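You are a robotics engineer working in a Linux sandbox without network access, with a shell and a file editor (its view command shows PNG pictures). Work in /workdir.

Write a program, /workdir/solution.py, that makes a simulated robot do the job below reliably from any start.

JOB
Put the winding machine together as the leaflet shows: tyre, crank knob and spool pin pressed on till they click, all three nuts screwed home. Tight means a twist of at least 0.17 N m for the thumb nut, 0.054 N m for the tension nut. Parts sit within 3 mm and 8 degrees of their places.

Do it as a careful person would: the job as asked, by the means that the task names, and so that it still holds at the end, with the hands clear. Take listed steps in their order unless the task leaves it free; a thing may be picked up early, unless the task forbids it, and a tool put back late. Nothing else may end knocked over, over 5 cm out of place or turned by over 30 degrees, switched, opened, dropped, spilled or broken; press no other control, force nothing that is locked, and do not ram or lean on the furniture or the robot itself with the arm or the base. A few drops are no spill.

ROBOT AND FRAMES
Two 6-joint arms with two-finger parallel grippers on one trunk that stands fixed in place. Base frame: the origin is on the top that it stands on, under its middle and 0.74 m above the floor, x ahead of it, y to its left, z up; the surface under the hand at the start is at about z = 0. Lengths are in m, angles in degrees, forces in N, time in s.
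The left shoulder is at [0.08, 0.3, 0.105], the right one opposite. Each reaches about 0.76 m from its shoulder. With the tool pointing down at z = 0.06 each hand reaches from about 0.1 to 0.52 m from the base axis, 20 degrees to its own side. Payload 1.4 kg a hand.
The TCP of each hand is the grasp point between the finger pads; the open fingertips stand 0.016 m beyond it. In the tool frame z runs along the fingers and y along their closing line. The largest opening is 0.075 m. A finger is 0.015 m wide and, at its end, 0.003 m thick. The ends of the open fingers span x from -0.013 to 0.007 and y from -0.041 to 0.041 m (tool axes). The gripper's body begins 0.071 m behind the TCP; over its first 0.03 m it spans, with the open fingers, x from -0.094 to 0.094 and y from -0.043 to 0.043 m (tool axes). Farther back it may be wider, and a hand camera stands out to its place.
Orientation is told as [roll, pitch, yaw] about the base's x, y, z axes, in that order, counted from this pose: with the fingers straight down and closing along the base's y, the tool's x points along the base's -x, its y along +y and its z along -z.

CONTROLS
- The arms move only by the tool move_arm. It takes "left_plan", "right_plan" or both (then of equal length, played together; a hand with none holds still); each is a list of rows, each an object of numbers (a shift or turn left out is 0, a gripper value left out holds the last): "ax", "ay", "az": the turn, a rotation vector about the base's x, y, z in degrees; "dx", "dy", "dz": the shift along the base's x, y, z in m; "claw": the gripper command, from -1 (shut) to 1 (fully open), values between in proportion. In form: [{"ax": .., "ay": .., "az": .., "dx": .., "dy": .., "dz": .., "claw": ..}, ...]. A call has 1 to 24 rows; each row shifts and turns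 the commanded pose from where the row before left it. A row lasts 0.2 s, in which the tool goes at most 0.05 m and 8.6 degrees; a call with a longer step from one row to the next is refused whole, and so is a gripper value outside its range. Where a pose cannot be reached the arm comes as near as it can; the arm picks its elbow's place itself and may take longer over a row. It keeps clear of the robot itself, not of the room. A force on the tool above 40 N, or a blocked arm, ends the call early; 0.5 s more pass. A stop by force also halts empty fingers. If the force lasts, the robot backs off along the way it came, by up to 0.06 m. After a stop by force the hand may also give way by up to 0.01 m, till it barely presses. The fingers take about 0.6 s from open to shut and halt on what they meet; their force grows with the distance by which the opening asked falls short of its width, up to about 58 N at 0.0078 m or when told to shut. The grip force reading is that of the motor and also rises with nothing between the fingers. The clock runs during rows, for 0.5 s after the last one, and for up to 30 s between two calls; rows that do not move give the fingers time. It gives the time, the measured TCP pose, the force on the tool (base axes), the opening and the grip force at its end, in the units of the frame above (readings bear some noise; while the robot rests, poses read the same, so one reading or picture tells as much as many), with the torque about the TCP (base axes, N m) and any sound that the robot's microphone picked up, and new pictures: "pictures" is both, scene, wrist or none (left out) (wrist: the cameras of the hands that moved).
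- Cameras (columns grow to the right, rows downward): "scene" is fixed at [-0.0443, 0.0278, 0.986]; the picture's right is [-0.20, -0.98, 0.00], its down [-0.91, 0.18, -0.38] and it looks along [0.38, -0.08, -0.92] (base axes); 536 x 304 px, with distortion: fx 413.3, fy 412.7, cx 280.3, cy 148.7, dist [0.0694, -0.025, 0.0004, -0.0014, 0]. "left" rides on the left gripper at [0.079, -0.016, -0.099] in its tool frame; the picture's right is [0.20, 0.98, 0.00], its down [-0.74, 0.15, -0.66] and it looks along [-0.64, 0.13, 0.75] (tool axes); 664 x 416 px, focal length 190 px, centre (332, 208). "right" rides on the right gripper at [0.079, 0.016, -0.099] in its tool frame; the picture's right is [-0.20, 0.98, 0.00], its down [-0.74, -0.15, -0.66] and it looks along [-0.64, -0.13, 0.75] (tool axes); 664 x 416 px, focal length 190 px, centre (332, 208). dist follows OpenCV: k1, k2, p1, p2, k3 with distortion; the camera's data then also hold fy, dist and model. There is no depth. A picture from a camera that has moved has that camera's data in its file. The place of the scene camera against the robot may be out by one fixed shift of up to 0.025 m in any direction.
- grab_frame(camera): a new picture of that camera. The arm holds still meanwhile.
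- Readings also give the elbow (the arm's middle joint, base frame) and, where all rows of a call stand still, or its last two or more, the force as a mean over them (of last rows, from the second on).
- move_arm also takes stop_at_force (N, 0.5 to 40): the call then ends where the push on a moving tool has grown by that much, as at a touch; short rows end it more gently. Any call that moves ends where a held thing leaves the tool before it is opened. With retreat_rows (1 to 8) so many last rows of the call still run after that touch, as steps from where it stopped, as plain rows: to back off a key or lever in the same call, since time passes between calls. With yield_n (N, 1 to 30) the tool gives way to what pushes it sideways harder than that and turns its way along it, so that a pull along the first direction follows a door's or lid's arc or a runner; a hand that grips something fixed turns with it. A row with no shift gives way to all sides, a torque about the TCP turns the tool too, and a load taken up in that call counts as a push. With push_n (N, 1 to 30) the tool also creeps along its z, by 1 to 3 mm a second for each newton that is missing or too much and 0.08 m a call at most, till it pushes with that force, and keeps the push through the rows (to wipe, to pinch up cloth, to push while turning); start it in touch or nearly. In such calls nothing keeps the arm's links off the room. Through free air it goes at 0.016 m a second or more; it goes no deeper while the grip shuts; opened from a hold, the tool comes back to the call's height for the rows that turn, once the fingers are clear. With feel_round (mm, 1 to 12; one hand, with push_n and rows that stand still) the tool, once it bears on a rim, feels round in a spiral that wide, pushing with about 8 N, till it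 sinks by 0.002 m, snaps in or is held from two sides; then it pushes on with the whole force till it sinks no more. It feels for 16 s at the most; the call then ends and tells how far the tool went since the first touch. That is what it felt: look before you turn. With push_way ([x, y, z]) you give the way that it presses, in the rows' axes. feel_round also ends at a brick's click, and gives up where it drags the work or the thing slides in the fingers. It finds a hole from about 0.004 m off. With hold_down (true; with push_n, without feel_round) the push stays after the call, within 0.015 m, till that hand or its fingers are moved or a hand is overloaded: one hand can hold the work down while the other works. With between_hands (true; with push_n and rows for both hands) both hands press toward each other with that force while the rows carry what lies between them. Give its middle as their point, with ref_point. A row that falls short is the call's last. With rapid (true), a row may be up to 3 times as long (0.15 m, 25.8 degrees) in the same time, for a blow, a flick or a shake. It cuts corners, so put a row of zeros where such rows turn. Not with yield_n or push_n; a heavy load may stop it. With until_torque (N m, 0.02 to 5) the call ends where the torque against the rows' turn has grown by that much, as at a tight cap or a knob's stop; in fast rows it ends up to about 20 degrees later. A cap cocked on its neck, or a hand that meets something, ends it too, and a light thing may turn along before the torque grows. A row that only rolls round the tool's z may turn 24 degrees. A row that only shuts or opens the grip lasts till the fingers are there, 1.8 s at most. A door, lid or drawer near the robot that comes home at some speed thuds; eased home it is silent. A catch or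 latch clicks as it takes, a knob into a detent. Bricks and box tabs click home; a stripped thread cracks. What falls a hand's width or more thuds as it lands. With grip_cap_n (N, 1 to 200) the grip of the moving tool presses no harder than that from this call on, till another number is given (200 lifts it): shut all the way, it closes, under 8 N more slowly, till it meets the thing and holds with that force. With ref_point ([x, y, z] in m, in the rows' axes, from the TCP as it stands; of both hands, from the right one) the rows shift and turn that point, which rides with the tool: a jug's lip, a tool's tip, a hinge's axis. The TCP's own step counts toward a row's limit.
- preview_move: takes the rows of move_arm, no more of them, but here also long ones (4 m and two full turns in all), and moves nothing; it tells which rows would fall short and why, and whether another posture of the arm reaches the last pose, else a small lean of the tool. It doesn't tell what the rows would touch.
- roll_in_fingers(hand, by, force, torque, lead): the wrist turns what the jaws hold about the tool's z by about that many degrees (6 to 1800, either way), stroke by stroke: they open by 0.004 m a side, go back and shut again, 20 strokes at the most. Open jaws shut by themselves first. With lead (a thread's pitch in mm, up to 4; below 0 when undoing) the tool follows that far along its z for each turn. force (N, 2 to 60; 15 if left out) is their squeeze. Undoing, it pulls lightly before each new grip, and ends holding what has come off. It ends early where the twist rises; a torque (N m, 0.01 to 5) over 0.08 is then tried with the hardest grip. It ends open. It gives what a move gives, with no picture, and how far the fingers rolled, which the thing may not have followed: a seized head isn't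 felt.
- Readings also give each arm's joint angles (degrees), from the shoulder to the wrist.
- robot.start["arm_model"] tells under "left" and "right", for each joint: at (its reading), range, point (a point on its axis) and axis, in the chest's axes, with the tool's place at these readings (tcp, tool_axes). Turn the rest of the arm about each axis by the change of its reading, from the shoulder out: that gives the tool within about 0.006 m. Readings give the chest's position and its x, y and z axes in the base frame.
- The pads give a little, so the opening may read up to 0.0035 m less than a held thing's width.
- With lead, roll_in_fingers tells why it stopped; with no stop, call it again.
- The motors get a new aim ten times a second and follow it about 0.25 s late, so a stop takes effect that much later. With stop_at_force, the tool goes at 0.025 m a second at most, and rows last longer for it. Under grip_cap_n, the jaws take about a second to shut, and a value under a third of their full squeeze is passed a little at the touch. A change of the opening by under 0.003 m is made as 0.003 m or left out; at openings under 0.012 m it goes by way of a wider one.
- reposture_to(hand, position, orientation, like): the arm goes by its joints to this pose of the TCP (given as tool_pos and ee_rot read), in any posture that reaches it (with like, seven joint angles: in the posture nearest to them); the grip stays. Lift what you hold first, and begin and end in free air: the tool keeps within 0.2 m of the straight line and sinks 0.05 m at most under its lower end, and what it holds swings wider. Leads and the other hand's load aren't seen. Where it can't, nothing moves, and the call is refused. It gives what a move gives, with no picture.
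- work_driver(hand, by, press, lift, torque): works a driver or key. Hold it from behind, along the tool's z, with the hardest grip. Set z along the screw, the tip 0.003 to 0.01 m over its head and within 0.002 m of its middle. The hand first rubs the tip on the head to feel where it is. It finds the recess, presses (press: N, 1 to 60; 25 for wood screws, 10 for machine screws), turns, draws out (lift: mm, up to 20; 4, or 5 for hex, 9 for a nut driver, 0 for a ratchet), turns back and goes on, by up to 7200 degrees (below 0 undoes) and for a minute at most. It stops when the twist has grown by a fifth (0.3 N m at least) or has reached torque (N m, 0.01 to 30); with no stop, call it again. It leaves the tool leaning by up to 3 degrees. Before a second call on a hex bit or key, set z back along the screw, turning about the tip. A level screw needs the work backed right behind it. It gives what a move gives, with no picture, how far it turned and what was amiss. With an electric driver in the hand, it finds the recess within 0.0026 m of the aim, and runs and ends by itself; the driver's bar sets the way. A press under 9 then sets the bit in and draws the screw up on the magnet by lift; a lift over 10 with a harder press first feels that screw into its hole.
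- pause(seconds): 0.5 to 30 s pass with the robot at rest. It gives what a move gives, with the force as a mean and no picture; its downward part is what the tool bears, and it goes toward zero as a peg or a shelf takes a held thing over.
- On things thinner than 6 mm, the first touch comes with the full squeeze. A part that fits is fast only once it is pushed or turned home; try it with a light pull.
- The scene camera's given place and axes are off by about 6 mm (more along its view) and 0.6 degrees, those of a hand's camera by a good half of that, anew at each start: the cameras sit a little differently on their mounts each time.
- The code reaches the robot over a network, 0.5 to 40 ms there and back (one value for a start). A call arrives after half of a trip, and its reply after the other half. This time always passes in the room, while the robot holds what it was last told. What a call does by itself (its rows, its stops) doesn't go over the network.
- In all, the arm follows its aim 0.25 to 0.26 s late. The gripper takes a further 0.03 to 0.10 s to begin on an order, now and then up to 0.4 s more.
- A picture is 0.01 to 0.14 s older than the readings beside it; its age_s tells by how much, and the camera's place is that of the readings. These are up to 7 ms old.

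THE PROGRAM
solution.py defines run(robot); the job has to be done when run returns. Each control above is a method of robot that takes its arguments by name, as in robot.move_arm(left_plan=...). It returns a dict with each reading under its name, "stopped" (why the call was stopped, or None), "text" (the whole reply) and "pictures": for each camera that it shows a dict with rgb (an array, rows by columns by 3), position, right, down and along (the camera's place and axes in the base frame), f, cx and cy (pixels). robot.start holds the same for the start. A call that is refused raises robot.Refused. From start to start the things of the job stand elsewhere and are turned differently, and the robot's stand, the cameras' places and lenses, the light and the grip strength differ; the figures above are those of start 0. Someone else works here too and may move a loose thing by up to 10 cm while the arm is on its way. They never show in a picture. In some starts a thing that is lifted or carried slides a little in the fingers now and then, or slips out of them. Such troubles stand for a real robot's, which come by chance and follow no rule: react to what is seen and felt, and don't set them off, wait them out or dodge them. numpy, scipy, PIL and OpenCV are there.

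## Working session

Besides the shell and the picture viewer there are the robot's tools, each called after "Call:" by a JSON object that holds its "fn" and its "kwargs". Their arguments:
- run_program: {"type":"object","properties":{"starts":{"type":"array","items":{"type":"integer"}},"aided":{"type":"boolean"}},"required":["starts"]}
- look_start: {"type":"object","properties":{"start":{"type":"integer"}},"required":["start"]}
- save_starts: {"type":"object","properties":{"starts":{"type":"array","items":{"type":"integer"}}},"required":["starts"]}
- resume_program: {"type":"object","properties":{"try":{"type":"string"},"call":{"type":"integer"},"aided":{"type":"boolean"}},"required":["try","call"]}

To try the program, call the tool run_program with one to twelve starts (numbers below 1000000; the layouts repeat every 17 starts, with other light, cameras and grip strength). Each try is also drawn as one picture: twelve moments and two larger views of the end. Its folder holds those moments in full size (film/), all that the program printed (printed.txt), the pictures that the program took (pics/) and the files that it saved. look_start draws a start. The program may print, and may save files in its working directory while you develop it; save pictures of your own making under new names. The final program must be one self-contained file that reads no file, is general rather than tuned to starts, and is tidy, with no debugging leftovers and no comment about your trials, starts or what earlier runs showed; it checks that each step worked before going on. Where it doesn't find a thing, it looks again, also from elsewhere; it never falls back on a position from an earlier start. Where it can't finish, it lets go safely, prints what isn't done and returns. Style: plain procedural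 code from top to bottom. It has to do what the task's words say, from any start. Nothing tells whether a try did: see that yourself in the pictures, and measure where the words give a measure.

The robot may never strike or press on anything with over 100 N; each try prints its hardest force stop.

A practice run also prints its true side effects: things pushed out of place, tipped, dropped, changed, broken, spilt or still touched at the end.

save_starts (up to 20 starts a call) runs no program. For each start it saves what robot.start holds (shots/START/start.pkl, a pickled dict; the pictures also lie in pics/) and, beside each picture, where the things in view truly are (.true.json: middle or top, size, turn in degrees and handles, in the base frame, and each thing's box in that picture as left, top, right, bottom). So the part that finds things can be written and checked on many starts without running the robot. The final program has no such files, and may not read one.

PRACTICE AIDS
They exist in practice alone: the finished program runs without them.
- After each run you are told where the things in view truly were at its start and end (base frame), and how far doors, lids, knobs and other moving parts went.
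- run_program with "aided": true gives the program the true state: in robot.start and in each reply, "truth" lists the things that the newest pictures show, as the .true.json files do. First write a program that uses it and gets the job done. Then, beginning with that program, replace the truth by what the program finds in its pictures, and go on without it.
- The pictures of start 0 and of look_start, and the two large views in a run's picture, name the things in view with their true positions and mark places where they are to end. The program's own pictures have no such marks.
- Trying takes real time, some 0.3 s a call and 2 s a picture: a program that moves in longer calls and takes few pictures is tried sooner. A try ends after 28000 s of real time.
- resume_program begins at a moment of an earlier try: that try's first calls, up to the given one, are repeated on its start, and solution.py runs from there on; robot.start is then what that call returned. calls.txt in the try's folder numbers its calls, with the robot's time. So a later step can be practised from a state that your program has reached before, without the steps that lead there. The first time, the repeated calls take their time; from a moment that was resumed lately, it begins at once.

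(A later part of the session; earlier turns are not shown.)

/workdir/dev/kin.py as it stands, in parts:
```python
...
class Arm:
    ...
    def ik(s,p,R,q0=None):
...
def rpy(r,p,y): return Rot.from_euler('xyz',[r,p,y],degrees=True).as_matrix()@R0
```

```bash
cd /workdir; cat > tmp/a.py <<'E'
import pickle, numpy as np, cv2
def ray(p,u,v):
    xy=cv2.undistortPoints(np.array([[[u,v]]],float),np.array([[p['f'],0,p['cx']],[0,p['fy'],p['cy']],[0,0,1]]),p['dist'])[0,0]
    return p['along']+p['right']*xy[0]+p['down']*xy[1]
for s,BL,TL in ((13,(1400-911,183),(1455-911,35)),(12,(651,255),(789,145)),(4,(644,1294-1034),(778,1196-1034))):
    p=pickle.load(open(f'shots/{s}/start.pkl','rb'))['pictures']['scene']
    r=ray(p,BL[0]/1.7,BL[1]/1.7); b=p['position']-r*p['position'][2]/r[2]
    r=ray(p,TL[0]/1.7,TL[1]/1.7); t=p['position']+r*(b[1]-p['position'][1])/r[1]
    print(b,t)
E
python3 tmp/a.py
cat > dev/lib.py <<'E'
import numpy as np, pickle, time, os, sys
from kin import *
from PIL import Image
class S: pass
G=S()
def init(robot):
    G.robot=robot; G.r=robot.start
    try: G.arm={h:Arm(robot.start,h) for h in('left','right')}
    except KeyError:
        d=pickle.load(open('/workdir/shots/0/start.pkl','rb')); G.arm={h:Arm(d,h) for h in('left','right')}
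    G.n=0; G.log=[]
def pose(h,r=None):
    r=r or G.r
    return np.array(r[h+'_tool_pos']), rpy(*r[h+'_ee_rot'])
def brief(h):
    r=G.r
    return '%s t%.1f p%s r%s F%s T%s w%.4f g%.1f %s'%(h[0],r['time'],r[h+'_tool_pos'],r[h+'_ee_rot'],r[h+'_force'],r[h+'_ft_torque'],r[h+'_width'],r[h+'_gripper_force'],r['stopped'] or '')
def extra(r):
    return [l for l in r['text'].split('\n') if not l.startswith(('time','left_','right_','chest','left joints','right joints','pictures'))]
def mv(h,dp=(0,0,0),rv=(0,0,0),claw=None,n=None,step=0.04,hold=0,quiet=False,**kw):
    dp=np.array(dp,float); rv=np.array(rv,float)
    n=n or int(max(1,np.ceil(np.linalg.norm(dp)/step),np.ceil(np.linalg.norm(rv)/8)))
    row=dict(zip(('dx','dy','dz','ax','ay','az'),map(float,list(dp/n)+list(rv/n))))
    if claw is not None: row['claw']=float(claw)
    rows=[row]*n+[{}]*hold
    for i in range(0,len(rows),24):
        G.r=G.robot.move_arm(**{h+'_plan':rows[i:i+24]},**kw)
    if not quiet: print('MV',np.round(dp,4),np.round(rv,1),brief(h),extra(G.r))
    return G.r
def go(h,p,R,**kw):
    p0,Rc=pose(h)
    return mv(h,np.array(p)-p0,Rot.from_matrix(R@Rc.T).as_rotvec(degrees=True),**kw)
def snap(cam,tag=''):
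    r=G.robot.grab_frame(camera=cam)
    rec=dict(tag=tag,cam=cam,pic=r['pictures'][cam],truth=r.get('truth'),state={k:v for k,v in G.r.items() if k not in('pictures','truth','text','arm_model')})
    pickle.dump(rec,open('s%03d.pkl'%G.n,'wb')); G.n+=1
    return rec
E
cat > solution.py <<'E'
import sys; sys.path.insert(0,'/workdir/dev')
from lib import *
def run(robot):
    init(robot)
    # does the command persist between calls?
    for i in range(3): mv('left',[0,0,0])
    for i in range(5): mv('left',[0.001,0,0])
    for i in range(5): mv('left',[-0.001,0,0])
    for i in range(5): mv('left',[0,0.001,0])
    for i in range(5): mv('left',[0,0,-0.001])
    for i in range(5): mv('left',[0,0,0.001])
    go('left',[0.38,0.25,0.16],rpy(0,-50,0))
    for h,ys in (('left',(0.15,0.07)),('right',(-0.01,-0.09,-0.16))):
        if h=='right':
            go('left',[0.3,0.3,0.14],rpy(0,-10,0)); go('right',[0.38,-0.25,0.16],rpy(0,-50,0))
        for y in ys:
            for z in (0.09,0.17,0.25):
                go(h,[0.485+z*0.3,y,z],rpy(0,-55,0))
                snap(h)
E
```

```text
[0.48668106 0.12058933 0.        ] [0.61693692 0.12058933 0.30312462]
[ 0.53353722 -0.11136015  0.        ] [ 0.66354279 -0.11136015  0.27707758]
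[ 0.54532455 -0.14848365  0.        ] [ 0.50758961 -0.14848365  0.49833173]
```

Call:
{"fn": "run_program", "kwargs": {"starts": [0], "aided": true}}

```text
start 0: the program ran to its end; ended at 48 s after 61 calls; force stops 0; side effects: none; picture: runs/004_start0/film.png
truly, at the start (base frame, m): winding machine base middle [0.291, 0.002, 0.027], turned 171.0 degrees; winder spindle middle [0.354, 0.2, 0.029], turned -93.0 degrees; drive wheel middle [0.383, -0.184, 0.029], turned -102.0 degrees; spacer middle [0.492, -0.346, 0.008], turned 81.0 degrees; spacer middle [0.401, -0.282, 0.016], turned -31.0 degrees; bearing bar middle [0.449, -0.255, 0.017], turned -102.0 degrees; crank arm middle [0.305, -0.165, 0.016], turned -102.0 degrees; steel bobbin middle [0.165, 0.195, 0.006], turned -102.0 degrees; tension disc middle [0.36, 0.324, 0.016], turned -93.0 degrees; tension disc middle [0.357, 0.262, 0.016], turned -93.0 degrees; winder spool middle [0.404, 0.332, 0.028], turned 17.0 degrees; rubber tyre middle [0.29, 0.225, 0.011], turned -76.0 degrees; thumb nut middle [0.313, -0.301, 0.013], turned 9.0 degrees; thumb nut middle [0.342, -0.263, 0.013], turned 164.0 degrees; crank knob middle [0.159, 0.249, 0.008], turned 117.0 degrees; tension nut middle [0.403, 0.208, 0.013], turned -9.0 degrees
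truly, at the end (base frame, m): winding machine base middle [0.291, 0.002, 0.027], turned 171.0 degrees; winder spindle middle [0.354, 0.2, 0.029], turned -93.0 degrees; drive wheel middle [0.383, -0.184, 0.029], turned -102.0 degrees; spacer middle [0.401, -0.282, 0.016], turned -31.0 degrees; bearing bar middle [0.449, -0.255, 0.017], turned -102.0 degrees; crank arm middle [0.305, -0.165, 0.016], turned -102.0 degrees; steel bobbin middle [0.165, 0.195, 0.006], turned -102.0 degrees; tension disc middle [0.36, 0.324, 0.016], turned -93.0 degrees; tension disc middle [0.357, 0.262, 0.016], turned -93.0 degrees; winder spool middle [0.404, 0.332, 0.028], turned 17.0 degrees; rubber tyre middle [0.29, 0.225, 0.011], turned -76.0 degrees; thumb nut middle [0.313, -0.301, 0.013], turned 9.0 degrees; thumb nut middle [0.342, -0.263, 0.013], turned 164.0 degrees; crank knob middle [0.159, 0.249, 0.008], turned 117.0 degrees; tension nut middle [0.403, 0.208, 0.013], turned -9.0 degrees; spool pin middle [0.425, 0.252, 0.013], turned 11.0 degrees
0.0751 g0.0  []
MV [0.0232 0.0008 0.0806] [-0.   0.5 -0.2] l t27.1 p[0.5596, 0.1498, 0.2508] r[-0.3, -55.1, 0.2] F[-6.9, 2.7, -5.8] T[0.01, -0.13, 0.01] w0.0751 g0.1  []
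MV [-0.0476 -0.0798 -0.1608] [0.2 0.1 0. ] l t28.7 p[0.5146, 0.0698, 0.0932] r[-0.3, -55.2, -0.1] F[3.5, -1.5, 1.9] T[0.05, 0.1, -0.06] w0.0751 g0.2  []
MV [0.0214 0.0002 0.0768] [0.2 0.2 0.3] l t29.7 p[0.5349, 0.0673, 0.1695] r[-0.2, -55.1, 0.1] F[-4.7, 4.6, -3.2] T[-0.05, -0.05, -0.07] w0.0751 g0.0  []
MV [0.0251 0.0027 0.0805] [0.1 0.1 0.1] l t30.9 p[0.5606, 0.0723, 0.2482] r[0.3, -54.6, 0.1] F[-9.2, 5.4, -6.6] T[-0.07, -0.08, 0.02] w0.0751 g0.0  []
MV [-0.2606  0.2277 -0.1082] [-0.3 44.6 -0.3] l t33.5 p[0.3016, 0.2998, 0.1396] r[0.4, -10.3, -0.4] F[4.3, -0.6, 2.1] T[0.04, 0.04, 0.06] w0.0751 g0.0  []
MV [-0.019   0.0464  0.0429] [ -0.2 -51.6  -0.2] r t35.5 p[0.3805, -0.2502, 0.1601] r[-0.1, -49.6, 0.2] F[3.5, -0.5, 2.4] T[-0.02, 0.12, 0.03] w0.0751 g0.0  []
MV [ 0.1315  0.2402 -0.0701] [ 0.1 -5.4 -0.1] r t37.6 p[0.5109, -0.0117, 0.0906] r[0.1, -55.2, 0.1] F[-6.7, -5.5, -1.4] T[0.06, -0.06, 0.02] w0.0751 g0.0  []
MV [0.0251 0.0017 0.0794] [-0.1  0.2 -0.2] r t38.9 p[0.5342, -0.0078, 0.1707] r[0.4, -55.5, -0.6] F[-7.9, -7.2, -3.8] T[0.03, -0.1, 0.07] w0.0751 g0.2  []
MV [ 0.0258 -0.0022  0.0793] [-0.2  0.5  0.3] r t40.2 p[0.5581, -0.0094, 0.2463] r[1.1, -56.0, -0.9] F[-5.8, -4.9, -3.3] T[0.06, -0.04, 0.04] w0.0751 g0.1  ["right hand out of reach, approached as far as the arm can: row 3 (row 3: the arm can't take that pose from this posture; short by 0.01 m and 0.0 degrees)"]
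MV [-0.0461 -0.0806 -0.1563] [-0.6  1.  -0. ] r t41.8 p[0.5135, -0.0909, 0.081] r[-1.5, -53.9, 0.7] F[4.4, 3.9, 0.2] T[-0.04, 0.03, -0.04] w0.0751 g0.0  []
MV [0.0225 0.0009 0.089 ] [ 0.9 -1.1  0.5] r t43.0 p[0.5355, -0.0906, 0.171] r[0.5, -55.1, -0.1] F[-4.1, -1.3, -2.8] T[0.08, -0.1, -0.03] w0.0751 g0.0  []
MV [0.0245 0.0006 0.079 ] [-0.3  0.1 -0.3] r t44.4 p[0.5593, -0.0895, 0.2519] r[0.3, -55.0, 0.0] F[5.5, 2.9, 2.6] T[-0.04, 0.02, -0.01] w0.0751 g0.1  []
MV [-0.0473 -0.0705 -0.1619] [-0.2 -0.  -0.2] r t46.0 p[0.5121, -0.1607, 0.0852] r[-0.9, -54.3, 0.8] F[4.9, 3.2, -0.4] T[-0.05, 0.1, -0.05] w0.0751 g0.0  []
MV [0.0239 0.0007 0.0848] [ 0.5 -0.7 -0.1] r t47.2 p[0.536, -0.1593, 0.1757] r[0.8, -55.9, -0.7] F[3.1, 1.3, 2.6] T[0.0, 0.05, -0.04] w0.0751 g0.1  []
MV [ 0.024  -0.0007  0.0743] [-0.4  0.9  0. ] r t48.4 p[0.5608, -0.161, 0.2477] r[-0.4, -54.7, 0.1] F[-7.8, -2.1, -5.0] T[0.05, -0.09, -0.08] w0.0751 g0.0  []
```

```bash
cd /workdir; head -29 runs/004_start0/printed.txt | cut -c1-150; cat > tmp/rect.py <<'E'
import pickle, numpy as np, cv2,glob
from PIL import Image
o=np.array([0.516,0.22,0]); up=np.array([0.425,0,0.905]); rt=np.array([0,-1,0.])
res=0.0002
ims=[]
for f in sorted(glob.glob('runs/004_start0/s*.pkl')):
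    p=pickle.load(open(f,'rb'))['pic']
    n=np.cross(rt,up); 
    r=p['along']-0.35*p['down']; t=(o-p['position'])@n/(r@n); c=p['position']+t*r
    U,V=np.meshgrid(np.arange(-450,450)*res,np.arange(-300,300)*res)
    P=c+U[...,None]*rt-V[...,None]*up-p['position']
    z=P@p['along']; u=P@p['right']/z*p['f']+p['cx']; v=P@p['down']/z*p['f']+p['cy']
    ims.append(cv2.remap(p['rgb'],u.astype('f4'),v.astype('f4'),cv2.INTER_CUBIC))
for k,name in ((2,'top'),(1,'mid'),(0,'bot')):
    a=[ims[i*3+k] for i in (0,1,3,4)]
    Image.fromarray(np.vstack([np.hstack(a[:2]),np.hstack(a[2:])])).save(f'tmp/leaf_{name}.png')
E
python3 tmp/rect.py
```

```text
MV [0. 0. 0.] [0. 0. 0.] l t0.8 p[0.3931, 0.2965, 0.1096] r[-0.3, 2.4, 0.0] F[0.4, -0.2, -0.2] T[0.02, 0.0, 0.0] w0.0751 g0.2  []
MV [0. 0. 0.] [0. 0. 0.] l t1.5 p[0.3931, 0.2965, 0.1096] r[-0.3, 2.4, 0.0] F[0.1, 0.3, -0.2] T[-0.02, 0.05, 0.04] w0.0751 g0.0  []
MV [0. 0. 0.] [0. 0. 0.] l t2.3 p[0.3931, 0.2965, 0.1096] r[-0.3, 2.4, 0.0] F[0.0, -0.5, -0.4] T[0.01, -0.03, 0.01] w0.0751 g0.0  []
MV [0.001 0.    0.   ] [0. 0. 0.] l t3.0 p[0.3932, 0.2959, 0.1099] r[-0.3, 2.3, -0.1] F[3.5, 0.4, 0.2] T[-0.02, 0.03, -0.01] w0.0751 g0.0  []
MV [0.001 0.    0.   ] [0. 0. 0.] l t3.8 p[0.3937, 0.297, 0.11] r[-0.2, 2.3, 0.1] F[-8.6, -1.2, -2.3] T[0.01, -0.01, 0.05] w0.0751 g0.1  []
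MV [0.001 0.    0.   ] [0. 0. 0.] l t4.5 p[0.3949, 0.2957, 0.1101] r[-0.3, 2.3, -0.1] F[-2.2, -1.1, -2.1] T[-0.03, -0.04, -0.01] w0.0751 g0.0  []
MV [0.001 0.    0.   ] [0. 0. 0.] l t5.3 p[0.3961, 0.2955, 0.1092] r[-0.3, 2.2, -0.1] F[-3.9, 0.3, -1.1] T[0.01, 0.05, -0.03] w0.0751 g0.1  []
MV [0.001 0.    0.   ] [0. 0. 0.] l t6.0 p[0.3975, 0.2966, 0.1097] r[-0.3, 2.2, 0.0] F[-1.4, 0.2, -0.9] T[0.0, 0.0, 0.03] w0.0751 g0.0  []
MV [-0.001  0.     0.   ] [0. 0. 0.] l t6.8 p[0.3974, 0.2963, 0.1098] r[-0.3, 2.2, 0.0] F[-0.7, -0.1, -0.6] T[0.02, -0.01, 0.0] w0.0751 g0.0  []
MV [-0.001  0.     0.   ] [0. 0. 0.] l t7.5 p[0.3974, 0.2963, 0.1097] r[-0.3, 2.2, 0.0] F[1.4, 0.2, 0.2] T[-0.01, 0.01, -0.01] w0.0751 g0.1  []
MV [-0.001  0.     0.   ] [0. 0. 0.] l t8.3 p[0.3963, 0.2965, 0.109] r[-0.3, 2.5, 0.0] F[2.2, 0.0, 0.6] T[-0.02, 0.01, 0.04] w0.0751 g0.0  []
MV [-0.001  0.     0.   ] [0. 0. 0.] l t9.0 p[0.3948, 0.2963, 0.1087] r[-0.3, 2.6, 0.0] F[2.8, 0.4, 0.2] T[-0.01, 0.0, 0.0] w0.0751 g0.0  []
MV [-0.001  0.     0.   ] [0. 0. 0.] l t9.8 p[0.3941, 0.2963, 0.1083] r[-0.3, 2.7, 0.0] F[2.6, 0.5, 1.7] T[0.0, -0.01, -0.02] w0.0751 g0.0  []
MV [0.    0.001 0.   ] [0. 0. 0.] l t10.5 p[0.3933, 0.2968, 0.108] r[-0.3, 2.7, 0.0] F[1.7, -0.7, 0.8] T[-0.03, 0.01, 0.02] w0.0751 g0.1  []
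MV [0.    0.001 0.   ] [0. 0. 0.] l t11.3 p[0.3933, 0.2968, 0.1082] r[-0.3, 2.7, -0.1] F[6.9, 0.4, 2.1] T[0.04, 0.02, -0.04] w0.0751 g0.1  []
MV [0.    0.001 0.   ] [0. 0. 0.] l t12.0 p[0.3933, 0.2987, 0.1082] r[-0.3, 2.7, 0.1] F[7.0, -1.6, 2.3] T[-0.02, 0.03, 0.04] w0.0751 g0.0  []
MV [0.    0.001 0.   ] [0. 0. 0.] l t12.8 p[0.3933, 0.2992, 0.108] r[-0.3, 2.7, 0.1] F[5.5, -0.8, 1.4] T[-0.02, -0.01, -0.01] w0.0751 g0.1  []
MV [0.    0.001 0.   ] [0. 0. 0.] l t13.5 p[0.393, 0.3005, 0.1082] r[-0.3, 2.7, 0.1] F[1.3, -0.2, 0.0] T[-0.01, 0.0, 0.03] w0.0751 g0.1  []
MV [ 0.     0.    -0.001] [0. 0. 0.] l t14.3 p[0.393, 0.3004, 0.1082] r[-0.3, 2.7, 0.1] F[1.8, 0.3, 0.2] T[0.01, 0.01, 0.05] w0.0751 g0.0  []
MV [ 0.     0.    -0.001] [0. 0. 0.] l t15.0 p[0.3931, 0.3002, 0.1074] r[-0.3, 2.6, 0.1] F[1.6, -0.3, 0.7] T[0.02, 0.02, 0.03] w0.0751 g0.1  []
MV [ 0.     0.    -0.001] [0. 0. 0.] l t15.8 p[0.393, 0.3003, 0.1062] r[-0.3, 2.6, 0.1] F[5.1, -0.6, 1.4] T[0.0, 0.04, 0.01] w0.0751 g0.0  []
MV [ 0.     0.    -0.001] [0. 0. 0.] l t16.5 p[0.393, 0.3001, 0.1052] r[-0.3, 2.6, 0.1] F[0.9, -0.2, 0.4] T[0.01, 0.04, 0.0] w0.0751 g0.0  []
MV [ 0.     0.    -0.001] [0. 0. 0.] l t17.3 p[0.3933, 0.3001, 0.1049] r[-0.3, 2.5, 0.1] F[1.5, -0.4, 0.8] T[-0.03, 0.0, 0.0] w0.0751 g0.0  []
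MV [0.    0.    0.001] [0. 0. 0.] l t18.0 p[0.3933, 0.3001, 0.1049] r[-0.3, 2.5, 0.1] F[1.1, -0.2, -0.5] T[0.02, 0.02, 0.01] w0.0751 g0.0  []
MV [0.    0.    0.001] [0. 0. 0.] l t18.8 p[0.393, 0.3002, 0.1051] r[-0.3, 2.6, 0.2] F[1.3, -0.3, 0.1] T[-0.02, 0.01, 0.05] w0.0751 g0.1  []
MV [0.    0.    0.001] [0. 0. 0.] l t19.6 p[0.3929, 0.2995, 0.1059] r[-0.3, 2.6, 0.1] F[5.3, -0.3, 0.9] T[0.0, 0.04, -0.01] w0.0751 g0.0  []
MV [0.    0.    0.001] [0. 0. 0.] l t20.4 p[0.3928, 0.3002, 0.1061] r[-0.3, 2.7, 0.1] F[-1.5, 0.8, -0.6] T[0.03, 0.01, 0.03] w0.0751 g0.0  []
MV [0.    0.    0.001] [0. 0. 0.] l t21.1 p[0.3928, 0.3002, 0.1061] r[-0.3, 2.7, 0.2] F[-0.8, -0.4, -0.7] T[0.0, 0.0, 0.02] w0.0751 g0.1  []
MV [-0.0128 -0.0502  0.0539] [  0.4 -52.7  -0.1] l t23.2 p[0.381, 0.2503, 0.1642] r[0.4, -50.3, -0.4] F[4.3, 0.7, 4.2] T[0.04, 0.06, -0.08] w0.0751 g0
```

View /workdir/tmp/leaf_top.png

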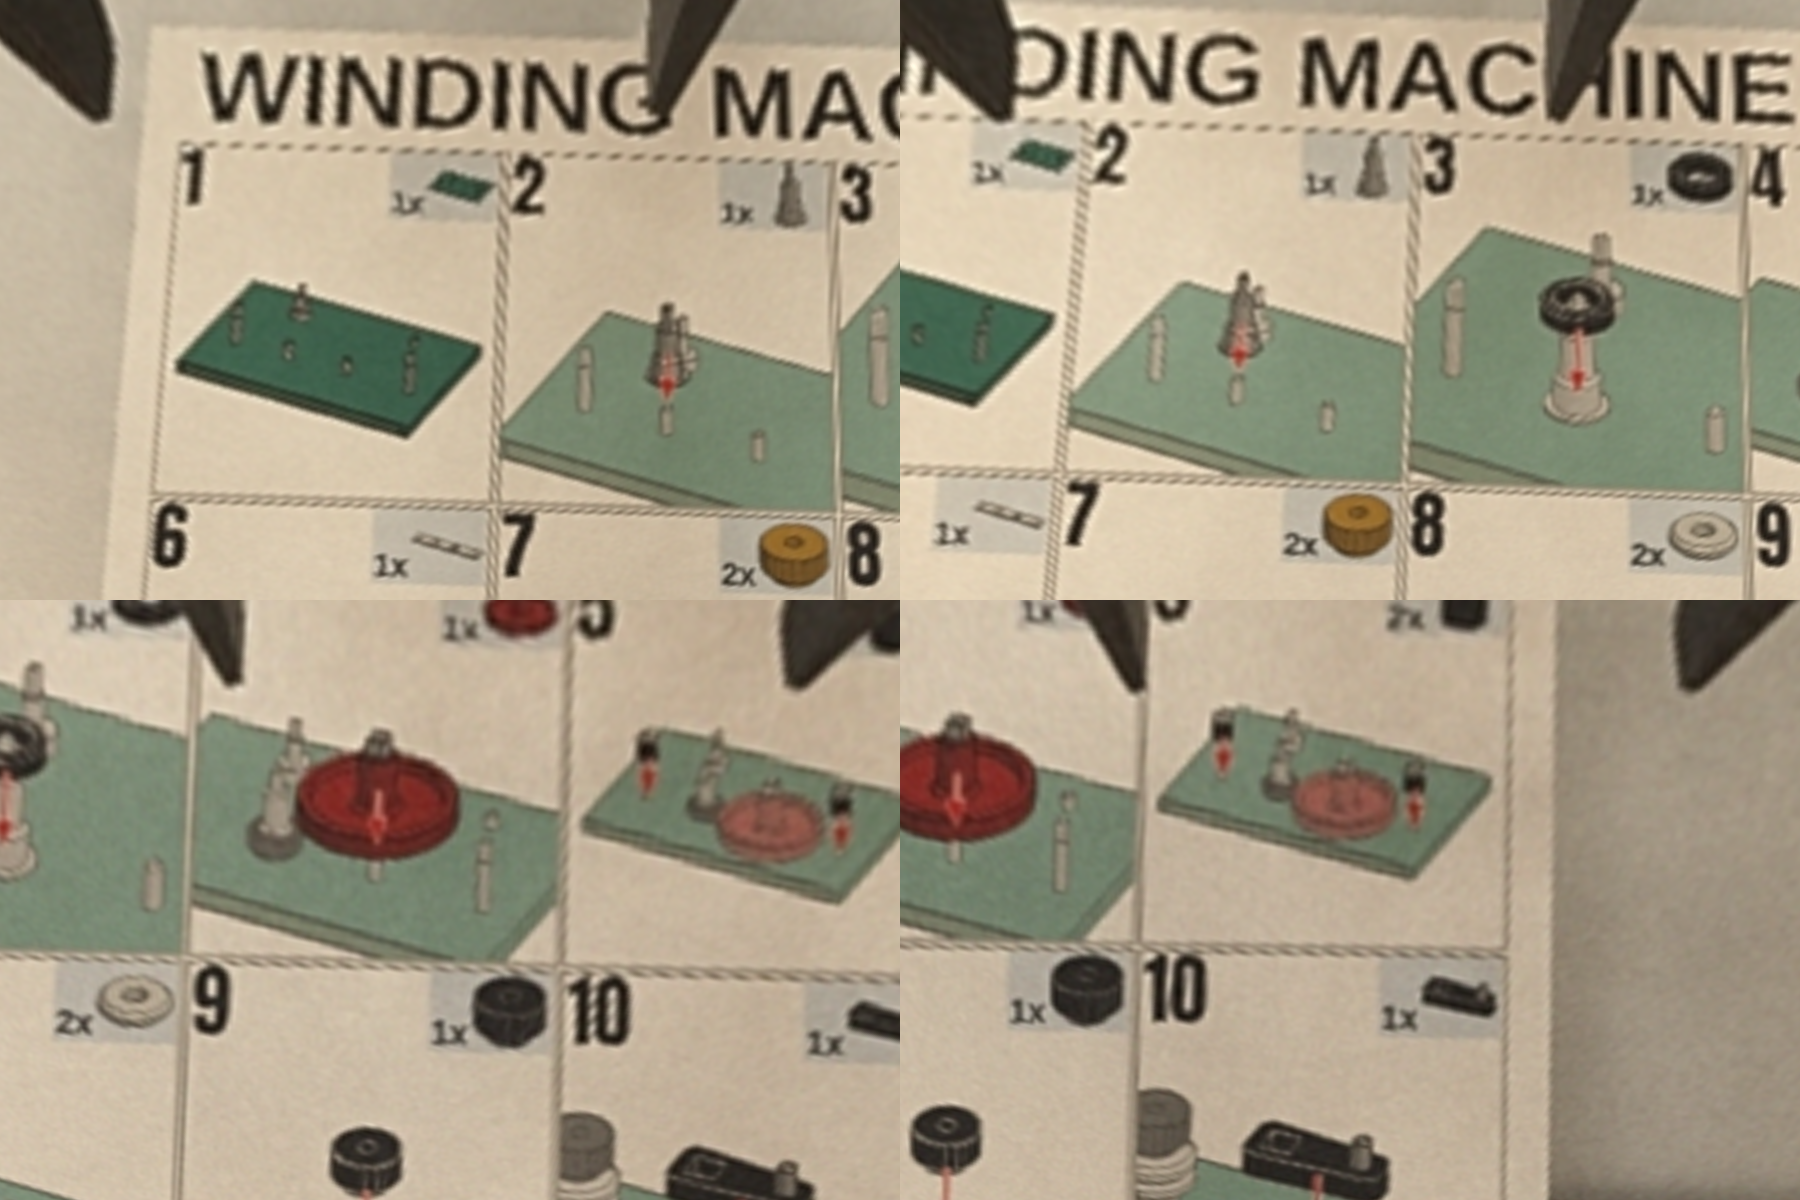

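View /workdir/tmp/leaf_mid.png

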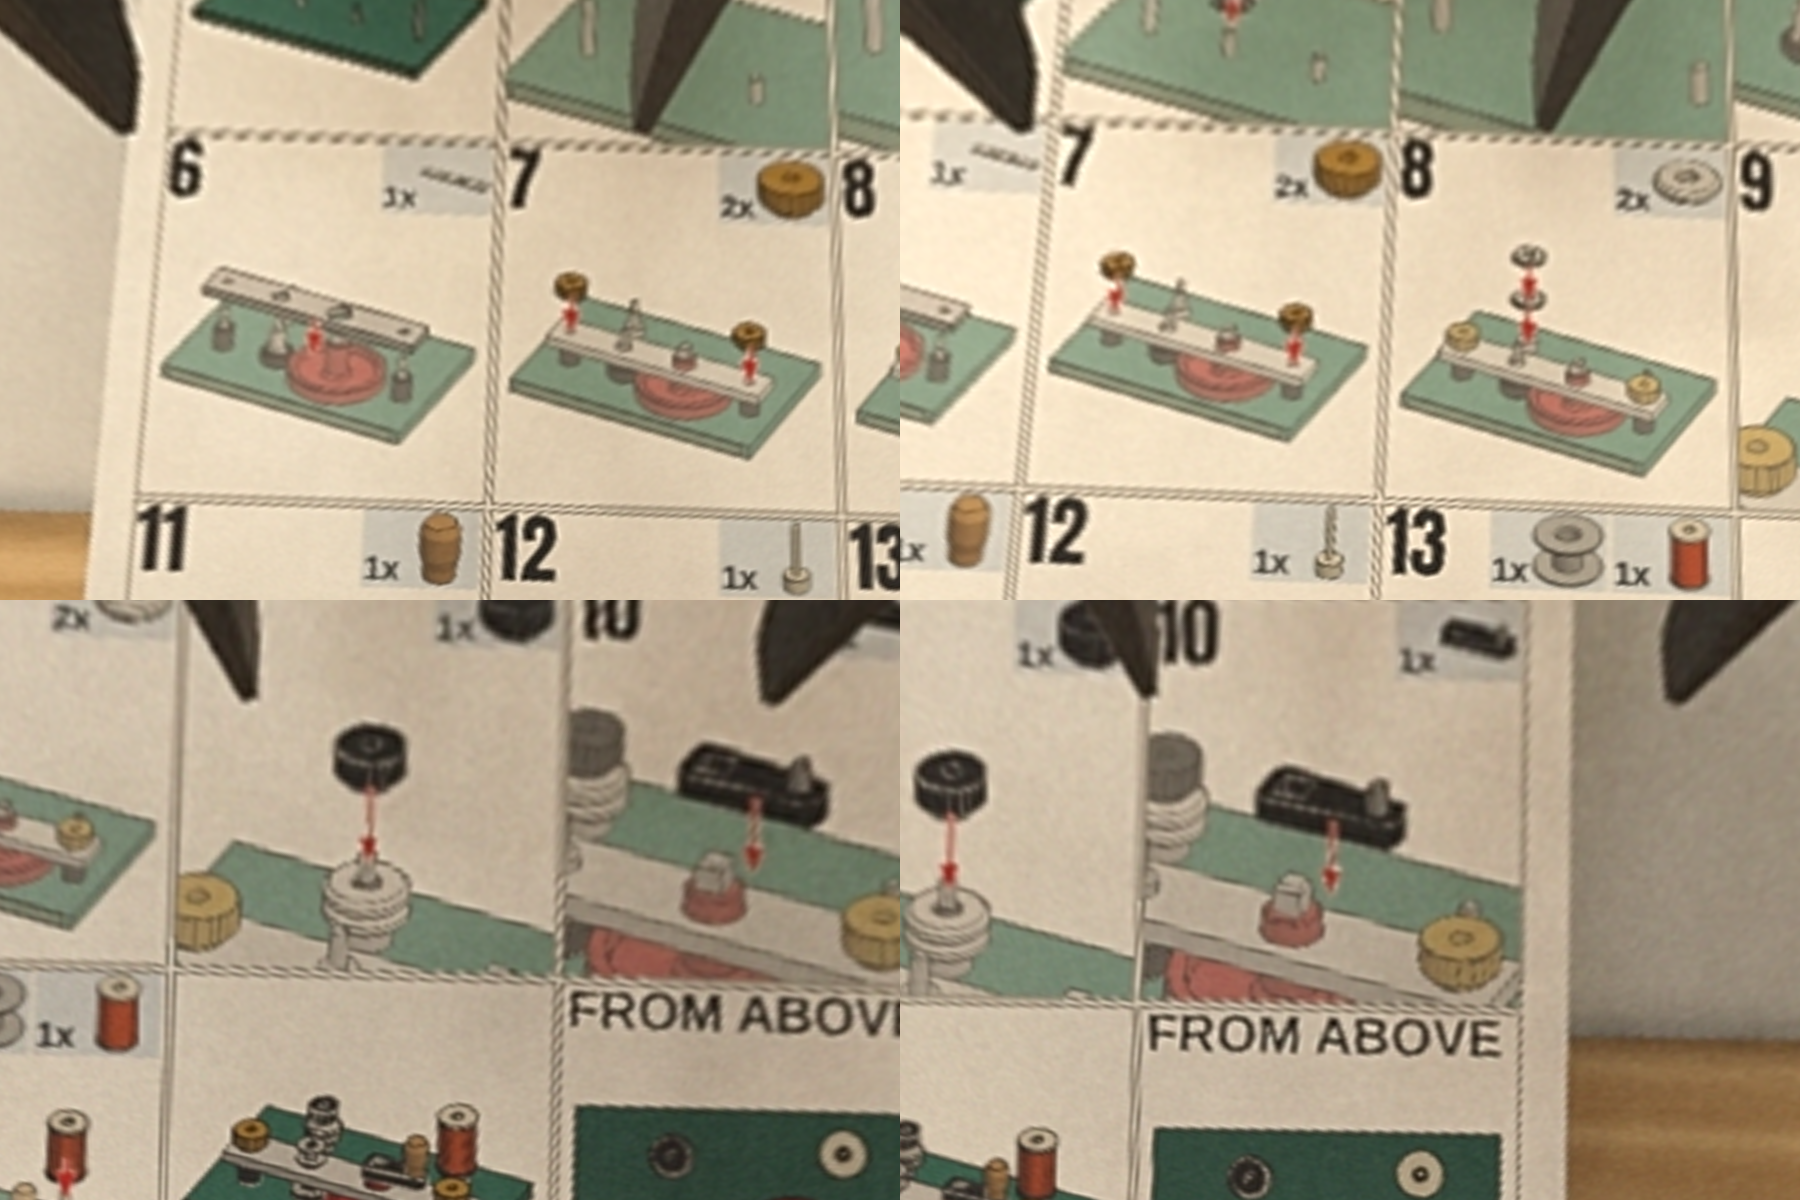

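View /workdir/tmp/leaf_bot.png

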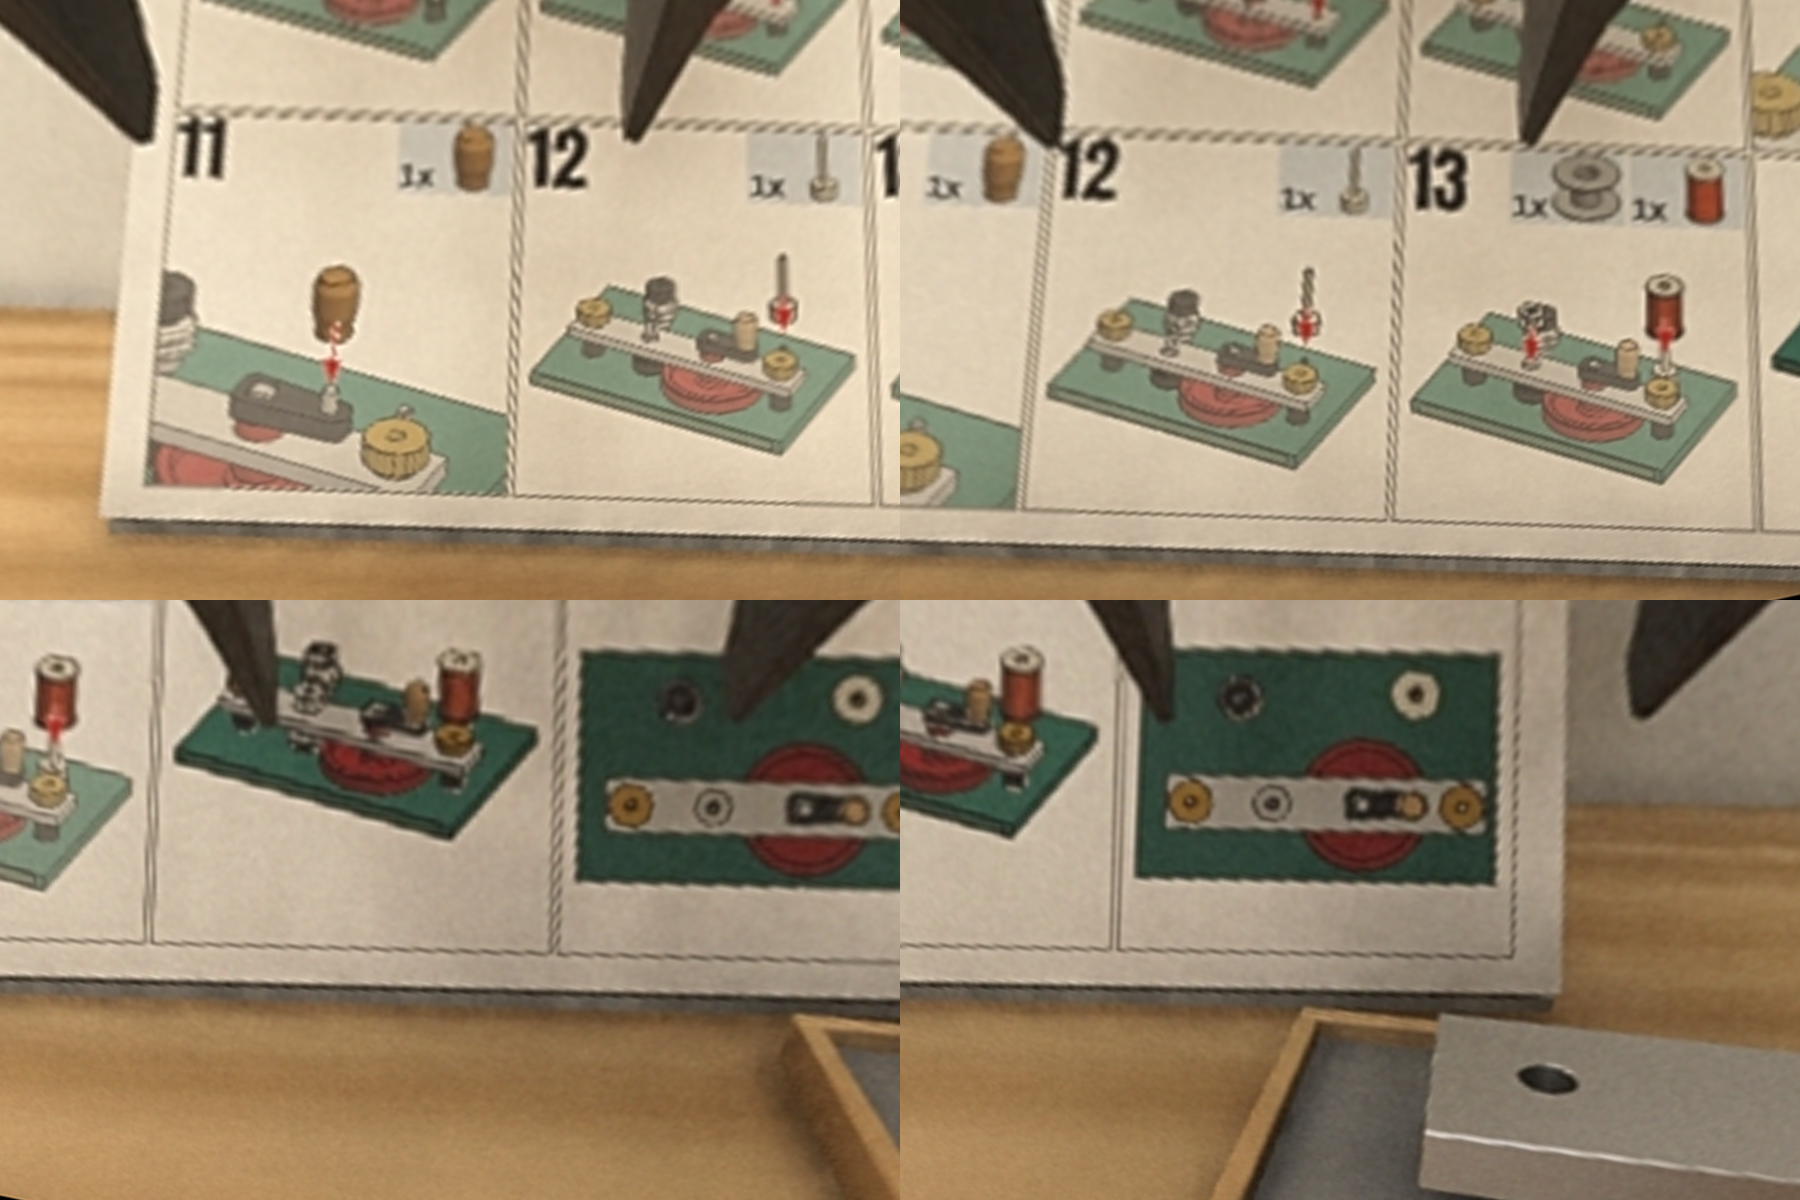

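```bash
cd /workdir
cat > tmp/patch.py <<'E'
s=open('dev/lib.py').read()
s=s.replace("class S: pass","""import builtins
def print(*a):
    with open('log.txt','a') as f: builtins.print(*a,file=f)
class S: pass""")
s+='''
CAM={'left':np.array([0.079,-0.016,-0.099]),'right':np.array([0.079,0.016,-0.099])}
def reach(h,p,R):
    q,e,m=G.arm[h].ik(np.array(p),R)
    return e<1e-3 and m>2
def camgo(h,c,R,**kw):
    p=np.array(c)-R@CAM[h]
    if not reach(h,p,R): print('UNREACH',h,p); return None
    return go(h,p,R,**kw)
'''
open('dev/lib.py','w').write(s)
E
python3 tmp/patch.py
cat > solution.py <<'E'
import sys; sys.path.insert(0,'/workdir/dev')
from lib import *
def side(h,tgt,az,dist,zc,pitch=-55,tag=''):
    R=rpy(0,pitch,az); a=np.radians(az)
    c=np.array([tgt[0]-dist*np.cos(a),tgt[1]-dist*np.sin(a),zc])
    p=c-R@CAM[h]
    if not reach(h,p,R): print('UNREACH',h,p); return
    p0,Rc=pose(h)
    go(h,[p[0],p[1],max(p[2],p0[2])+0.02],R)
    go(h,p,R)
    snap(h,tag)
def run(robot):
    init(robot)
    T={}
    for t in robot.start['truth']: T.setdefault(t['name'],[]).append(np.array(t['centre']))
    b=T['winding machine base'][0]
    h='left'
    go(h,[0.36,0.3,0.13],rpy(0,-50,0))
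    for n in ('winder spindle','tension disc','tension nut','winder spool','rubber tyre'):
        for c in T[n][:1]:
            az=np.degrees(np.arctan2(c[1]-0.3,c[0]-0.06))
            side(h,c,az,0.06,0.08 if n!='rubber tyre' else 0.07,-50,tag=n)
    side(h,[0.425,0.252],-10,0.055,0.07,-45,tag='pin')
    side(h,b+[0.06,0,0],-45,0.09,0.09,-50,tag='base')
    side(h,b+[-0.06,0,0],-60,0.09,0.09,-50,tag='base')
    go(h,[0.25,0.15,0.12],rpy(0,-10,-50))
    for p,r in (([0.29,0.0,0.09],(0,0,-50)),([0.29,0.0,0.12],(0,-10,-90)),([0.34,0.0,0.12],(0,-10,0)),([0.2,0.2,0.10],(0,0,-50)),([0.17,0.22,0.04],(0,0,-30))):
        go(h,p,rpy(*r)); snap(h,'top')
    go(h,[0.25,0.3,0.12],rpy(0,0,0))
    h='right'
    go(h,[0.36,-0.3,0.13],rpy(0,-50,0))
    for n in ('drive wheel','crank arm','thumb nut','spacer','bearing bar'):
        for c in T[n][-1:]:
            az=np.degrees(np.arctan2(c[1]+0.3,c[0]-0.06))
            side(h,c,az,0.06 if n!='drive wheel' else 0.08,0.08,-50,tag=n)
    side(h,b+[0.06,0,0],45,0.09,0.09,-50,tag='base')
    side(h,b+[-0.06,0,0],60,0.09,0.09,-50,tag='base')
E
```

```text
(no output)
```

Call:
{"fn": "run_program", "kwargs": {"starts": [0,17], "aided": true}}

```text
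start 0: the program ran to its end; ended at 51 s after 59 calls; force stops 0; side effects: none; picture: runs/005_start0/film.png
truly, at the start (base frame, m): winding machine base middle [0.291, 0.002, 0.027], turned 171.0 degrees; winder spindle middle [0.354, 0.2, 0.029], turned -93.0 degrees; drive wheel middle [0.383, -0.184, 0.029], turned -102.0 degrees; spacer middle [0.492, -0.346, 0.008], turned 81.0 degrees; spacer middle [0.401, -0.282, 0.016], turned -31.0 degrees; bearing bar middle [0.449, -0.255, 0.017], turned -102.0 degrees; crank arm middle [0.305, -0.165, 0.016], turned -102.0 degrees; steel bobbin middle [0.165, 0.195, 0.006], turned -102.0 degrees; tension disc middle [0.36, 0.324, 0.016], turned -93.0 degrees; tension disc middle [0.357, 0.262, 0.016], turned -93.0 degrees; winder spool middle [0.404, 0.332, 0.028], turned 17.0 degrees; rubber tyre middle [0.29, 0.225, 0.011], turned -76.0 degrees; thumb nut middle [0.313, -0.301, 0.013], turned 9.0 degrees; thumb nut middle [0.342, -0.263, 0.013], turned 164.0 degrees; crank knob middle [0.159, 0.249, 0.008], turned 117.0 degrees; tension nut middle [0.403, 0.208, 0.013], turned -9.0 degrees
truly, at the end (base frame, m): winding machine base middle [0.291, 0.002, 0.027], turned 171.0 degrees; winder spindle middle [0.354, 0.2, 0.029], turned -93.0 degrees; drive wheel middle [0.383, -0.184, 0.029], turned -102.0 degrees; spacer middle [0.492, -0.346, 0.008], turned 81.0 degrees; spacer middle [0.401, -0.282, 0.016], turned -31.0 degrees; bearing bar middle [0.449, -0.255, 0.017], turned -102.0 degrees; crank arm middle [0.305, -0.165, 0.016], turned -102.0 degrees; steel bobbin middle [0.165, 0.195, 0.006], turned -102.0 degrees; tension disc middle [0.36, 0.324, 0.016], turned -93.0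 degrees; tension disc middle [0.357, 0.262, 0.016], turned -93.0 degrees; winder spool middle [0.404, 0.332, 0.028], turned 17.0 degrees; rubber tyre middle [0.29, 0.225, 0.011], turned -76.0 degrees; thumb nut middle [0.313, -0.301, 0.013], turned 9.0 degrees; thumb nut middle [0.342, -0.263, 0.013], turned 164.0 degrees; crank knob middle [0.159, 0.249, 0.008], turned 117.0 degrees; tension nut middle [0.403, 0.208, 0.013], turned -9.0 degrees

start 17: the program ran to its end; ended at 50 s after 59 calls; force stops 0; side effects: none; picture: runs/005_start17/film.png
truly, at the start (base frame, m): winding machine base middle [0.291, 0.002, 0.027], turned 171.0 degrees; winder spindle middle [0.354, 0.2, 0.029], turned -93.0 degrees; drive wheel middle [0.383, -0.184, 0.029], turned -102.0 degrees; spacer middle [0.492, -0.346, 0.008], turned 81.0 degrees; spacer middle [0.401, -0.282, 0.016], turned -31.0 degrees; bearing bar middle [0.449, -0.255, 0.017], turned -102.0 degrees; crank arm middle [0.305, -0.165, 0.016], turned -102.0 degrees; steel bobbin middle [0.165, 0.195, 0.006], turned -102.0 degrees; tension disc middle [0.36, 0.324, 0.016], turned -93.0 degrees; tension disc middle [0.357, 0.262, 0.016], turned -93.0 degrees; winder spool middle [0.404, 0.332, 0.028], turned 17.0 degrees; rubber tyre middle [0.29, 0.225, 0.011], turned -76.0 degrees; thumb nut middle [0.313, -0.301, 0.013], turned 9.0 degrees; thumb nut middle [0.342, -0.263, 0.013], turned 164.0 degrees; crank knob middle [0.159, 0.249, 0.008], turned 117.0 degrees; tension nut middle [0.403, 0.208, 0.013], turned -9.0 degrees
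truly, at the end (base frame, m): winding machine base middle [0.291, 0.002, 0.027], turned 171.0 degrees; winder spindle middle [0.354, 0.2, 0.029], turned -93.0 degrees; drive wheel middle [0.383, -0.184, 0.029], turned -102.0 degrees; spacer middle [0.492, -0.346, 0.008], turned 81.0 degrees; spacer middle [0.401, -0.282, 0.016], turned -31.0 degrees; bearing bar middle [0.449, -0.255, 0.017], turned -102.0 degrees; crank arm middle [0.305, -0.165, 0.016], turned -102.0 degrees; steel bobbin middle [0.165, 0.195, 0.006], turned -102.0 degrees; tension disc middle [0.36, 0.324, 0.016], turned -93.0 degrees; tension disc middle [0.357, 0.262, 0.016], turned -93.0 degrees; winder spool middle [0.404, 0.332, 0.028], turned 17.0 degrees; rubber tyre middle [0.29, 0.225, 0.011], turned -76.0 degrees; thumb nut middle [0.313, -0.301, 0.013], turned 9.0 degrees; thumb nut middle [0.342, -0.263, 0.013], turned 164.0 degrees; crank knob middle [0.159, 0.249, 0.008], turned 117.0 degrees; tension nut middle [0.403, 0.208, 0.013], turned -9.0 degrees
```

```bash
cd /workdir; ls -la --time-style=full-iso runs/00[56]*/s00[0-2].pkl runs/00[56]*/log.txt; grep -c . runs/005*/log.txt; grep -i -E "unreach|reach" runs/005*/log.txt | cut -c1-200
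```

```text
-rw-r--r-- 1 agent agent   6261 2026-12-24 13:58:35.758781113 +0000 runs/005_start0/log.txt
-rw-r--r-- 1 agent agent 832296 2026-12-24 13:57:55.109607965 +0000 runs/005_start0/s000.pkl
-rw-r--r-- 1 agent agent 832294 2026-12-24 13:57:57.047450940 +0000 runs/005_start0/s001.pkl
-rw-r--r-- 1 agent agent 832293 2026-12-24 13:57:58.615627516 +0000 runs/005_start0/s002.pkl
-rw-r--r-- 1 agent agent   6260 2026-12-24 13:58:33.518676026 +0000 runs/005_start17/log.txt
-rw-r--r-- 1 agent agent 832296 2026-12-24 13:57:54.575891057 +0000 runs/005_start17/s000.pkl
-rw-r--r-- 1 agent agent 832294 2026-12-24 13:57:56.739586058 +0000 runs/005_start17/s001.pkl
-rw-r--r-- 1 agent agent 832293 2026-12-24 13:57:58.647106897 +0000 runs/005_start17/s002.pkl
runs/005_start0/log.txt:39
runs/005_start17/log.txt:39
runs/005_start0/log.txt:MV [-0.0317  0.0204 -0.0599] [-0.2  0.6 19.8] l t31.9 p[0.1798, 0.2133, 0.0613] r[0.1, 0.2, -37.5] F[-0.9, 1.8, -1.1] T[-0.03, 0.02, -0.05] w0.0751 g0.0  ["left hand out of rea
runs/005_start17/log.txt:MV [-0.0303  0.0214 -0.0597] [-0.6  0.8 19.9] l t31.7 p[0.1816, 0.2135, 0.0618] r[-0.2, 0.3, -37.7] F[0.4, -1.0, 0.6] T[0.08, 0.03, -0.05] w0.0749 g0.0  ["left hand out of rea
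```

```bash
cd /workdir; grep -i "reach" runs/005_start0/log.txt | cut -c150-500; cat > dev/viz.py <<'E'
import pickle, numpy as np, cv2,glob
from PIL import Image
def load(f): return pickle.load(open(f,'rb'))
def proj(p,P):
    P=np.asarray(P)-p['position']; z=P@p['along']
    return np.stack([P@p['right']/z*p['f']+p['cx'],P@p['down']/z*p['f']+p['cy']],-1)
def upright(p,c,half=0.03,n=440,up=(0,0,1)):
    "virtual camera looking at c"
    d=np.array(c)-p['position']; D=np.linalg.norm(d); d/=D
    r=np.cross(d,up); r/=np.linalg.norm(r); dn=np.cross(d,r)
    s=np.linspace(-half,half,n); U,V=np.meshgrid(s,s)
    uv=proj(p,np.array(c)+U[...,None]*r+V[...,None]*dn).astype('f4')
    return cv2.remap(p['rgb'],uv[...,0]-.5,uv[...,1]-.5,cv2.INTER_CUBIC)
def sheet(ims,cols,name,labels=None):
    ims=[np.ascontiguousarray(i) for i in ims]
    if labels:
        for i,l in zip(ims,labels): cv2.putText(i,str(l),(3,14),0,0.5,(255,0,255),1)
    while len(ims)%cols: ims.append(ims[0]*0)
    Image.fromarray(np.vstack([np.hstack(ims[i:i+cols]) for i in range(0,len(ims),cols)])).save(name)
E
cat > tmp/a.py <<'E'
import sys;sys.path.insert(0,'dev')
from viz import *
ims=[];L=[]
for f in sorted(glob.glob('runs/005_start0/s*.pkl')):
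    r=load(f); t=r['tag']
    cs=[x['centre'] for x in r['truth'] if x['name']==t or (t=='pin' and x['name']=='spool pin')]
    if not cs: continue
    c=min(cs,key=lambda c:np.linalg.norm(np.array(c)-r['pic']['position']))
    ims.append(upright(r['pic'],c,0.045 if t in('drive wheel','bearing bar') else 0.03)); L.append(t)
sheet(ims,4,'tmp/a.png',L)
E
python3 tmp/a.py
```

```text
0.0  ["left hand out of reach, approached as far as the arm can: row 3 (row 3: the arm would meet the robot's body; short by 0.024 m and 7.0 degrees)"]
```

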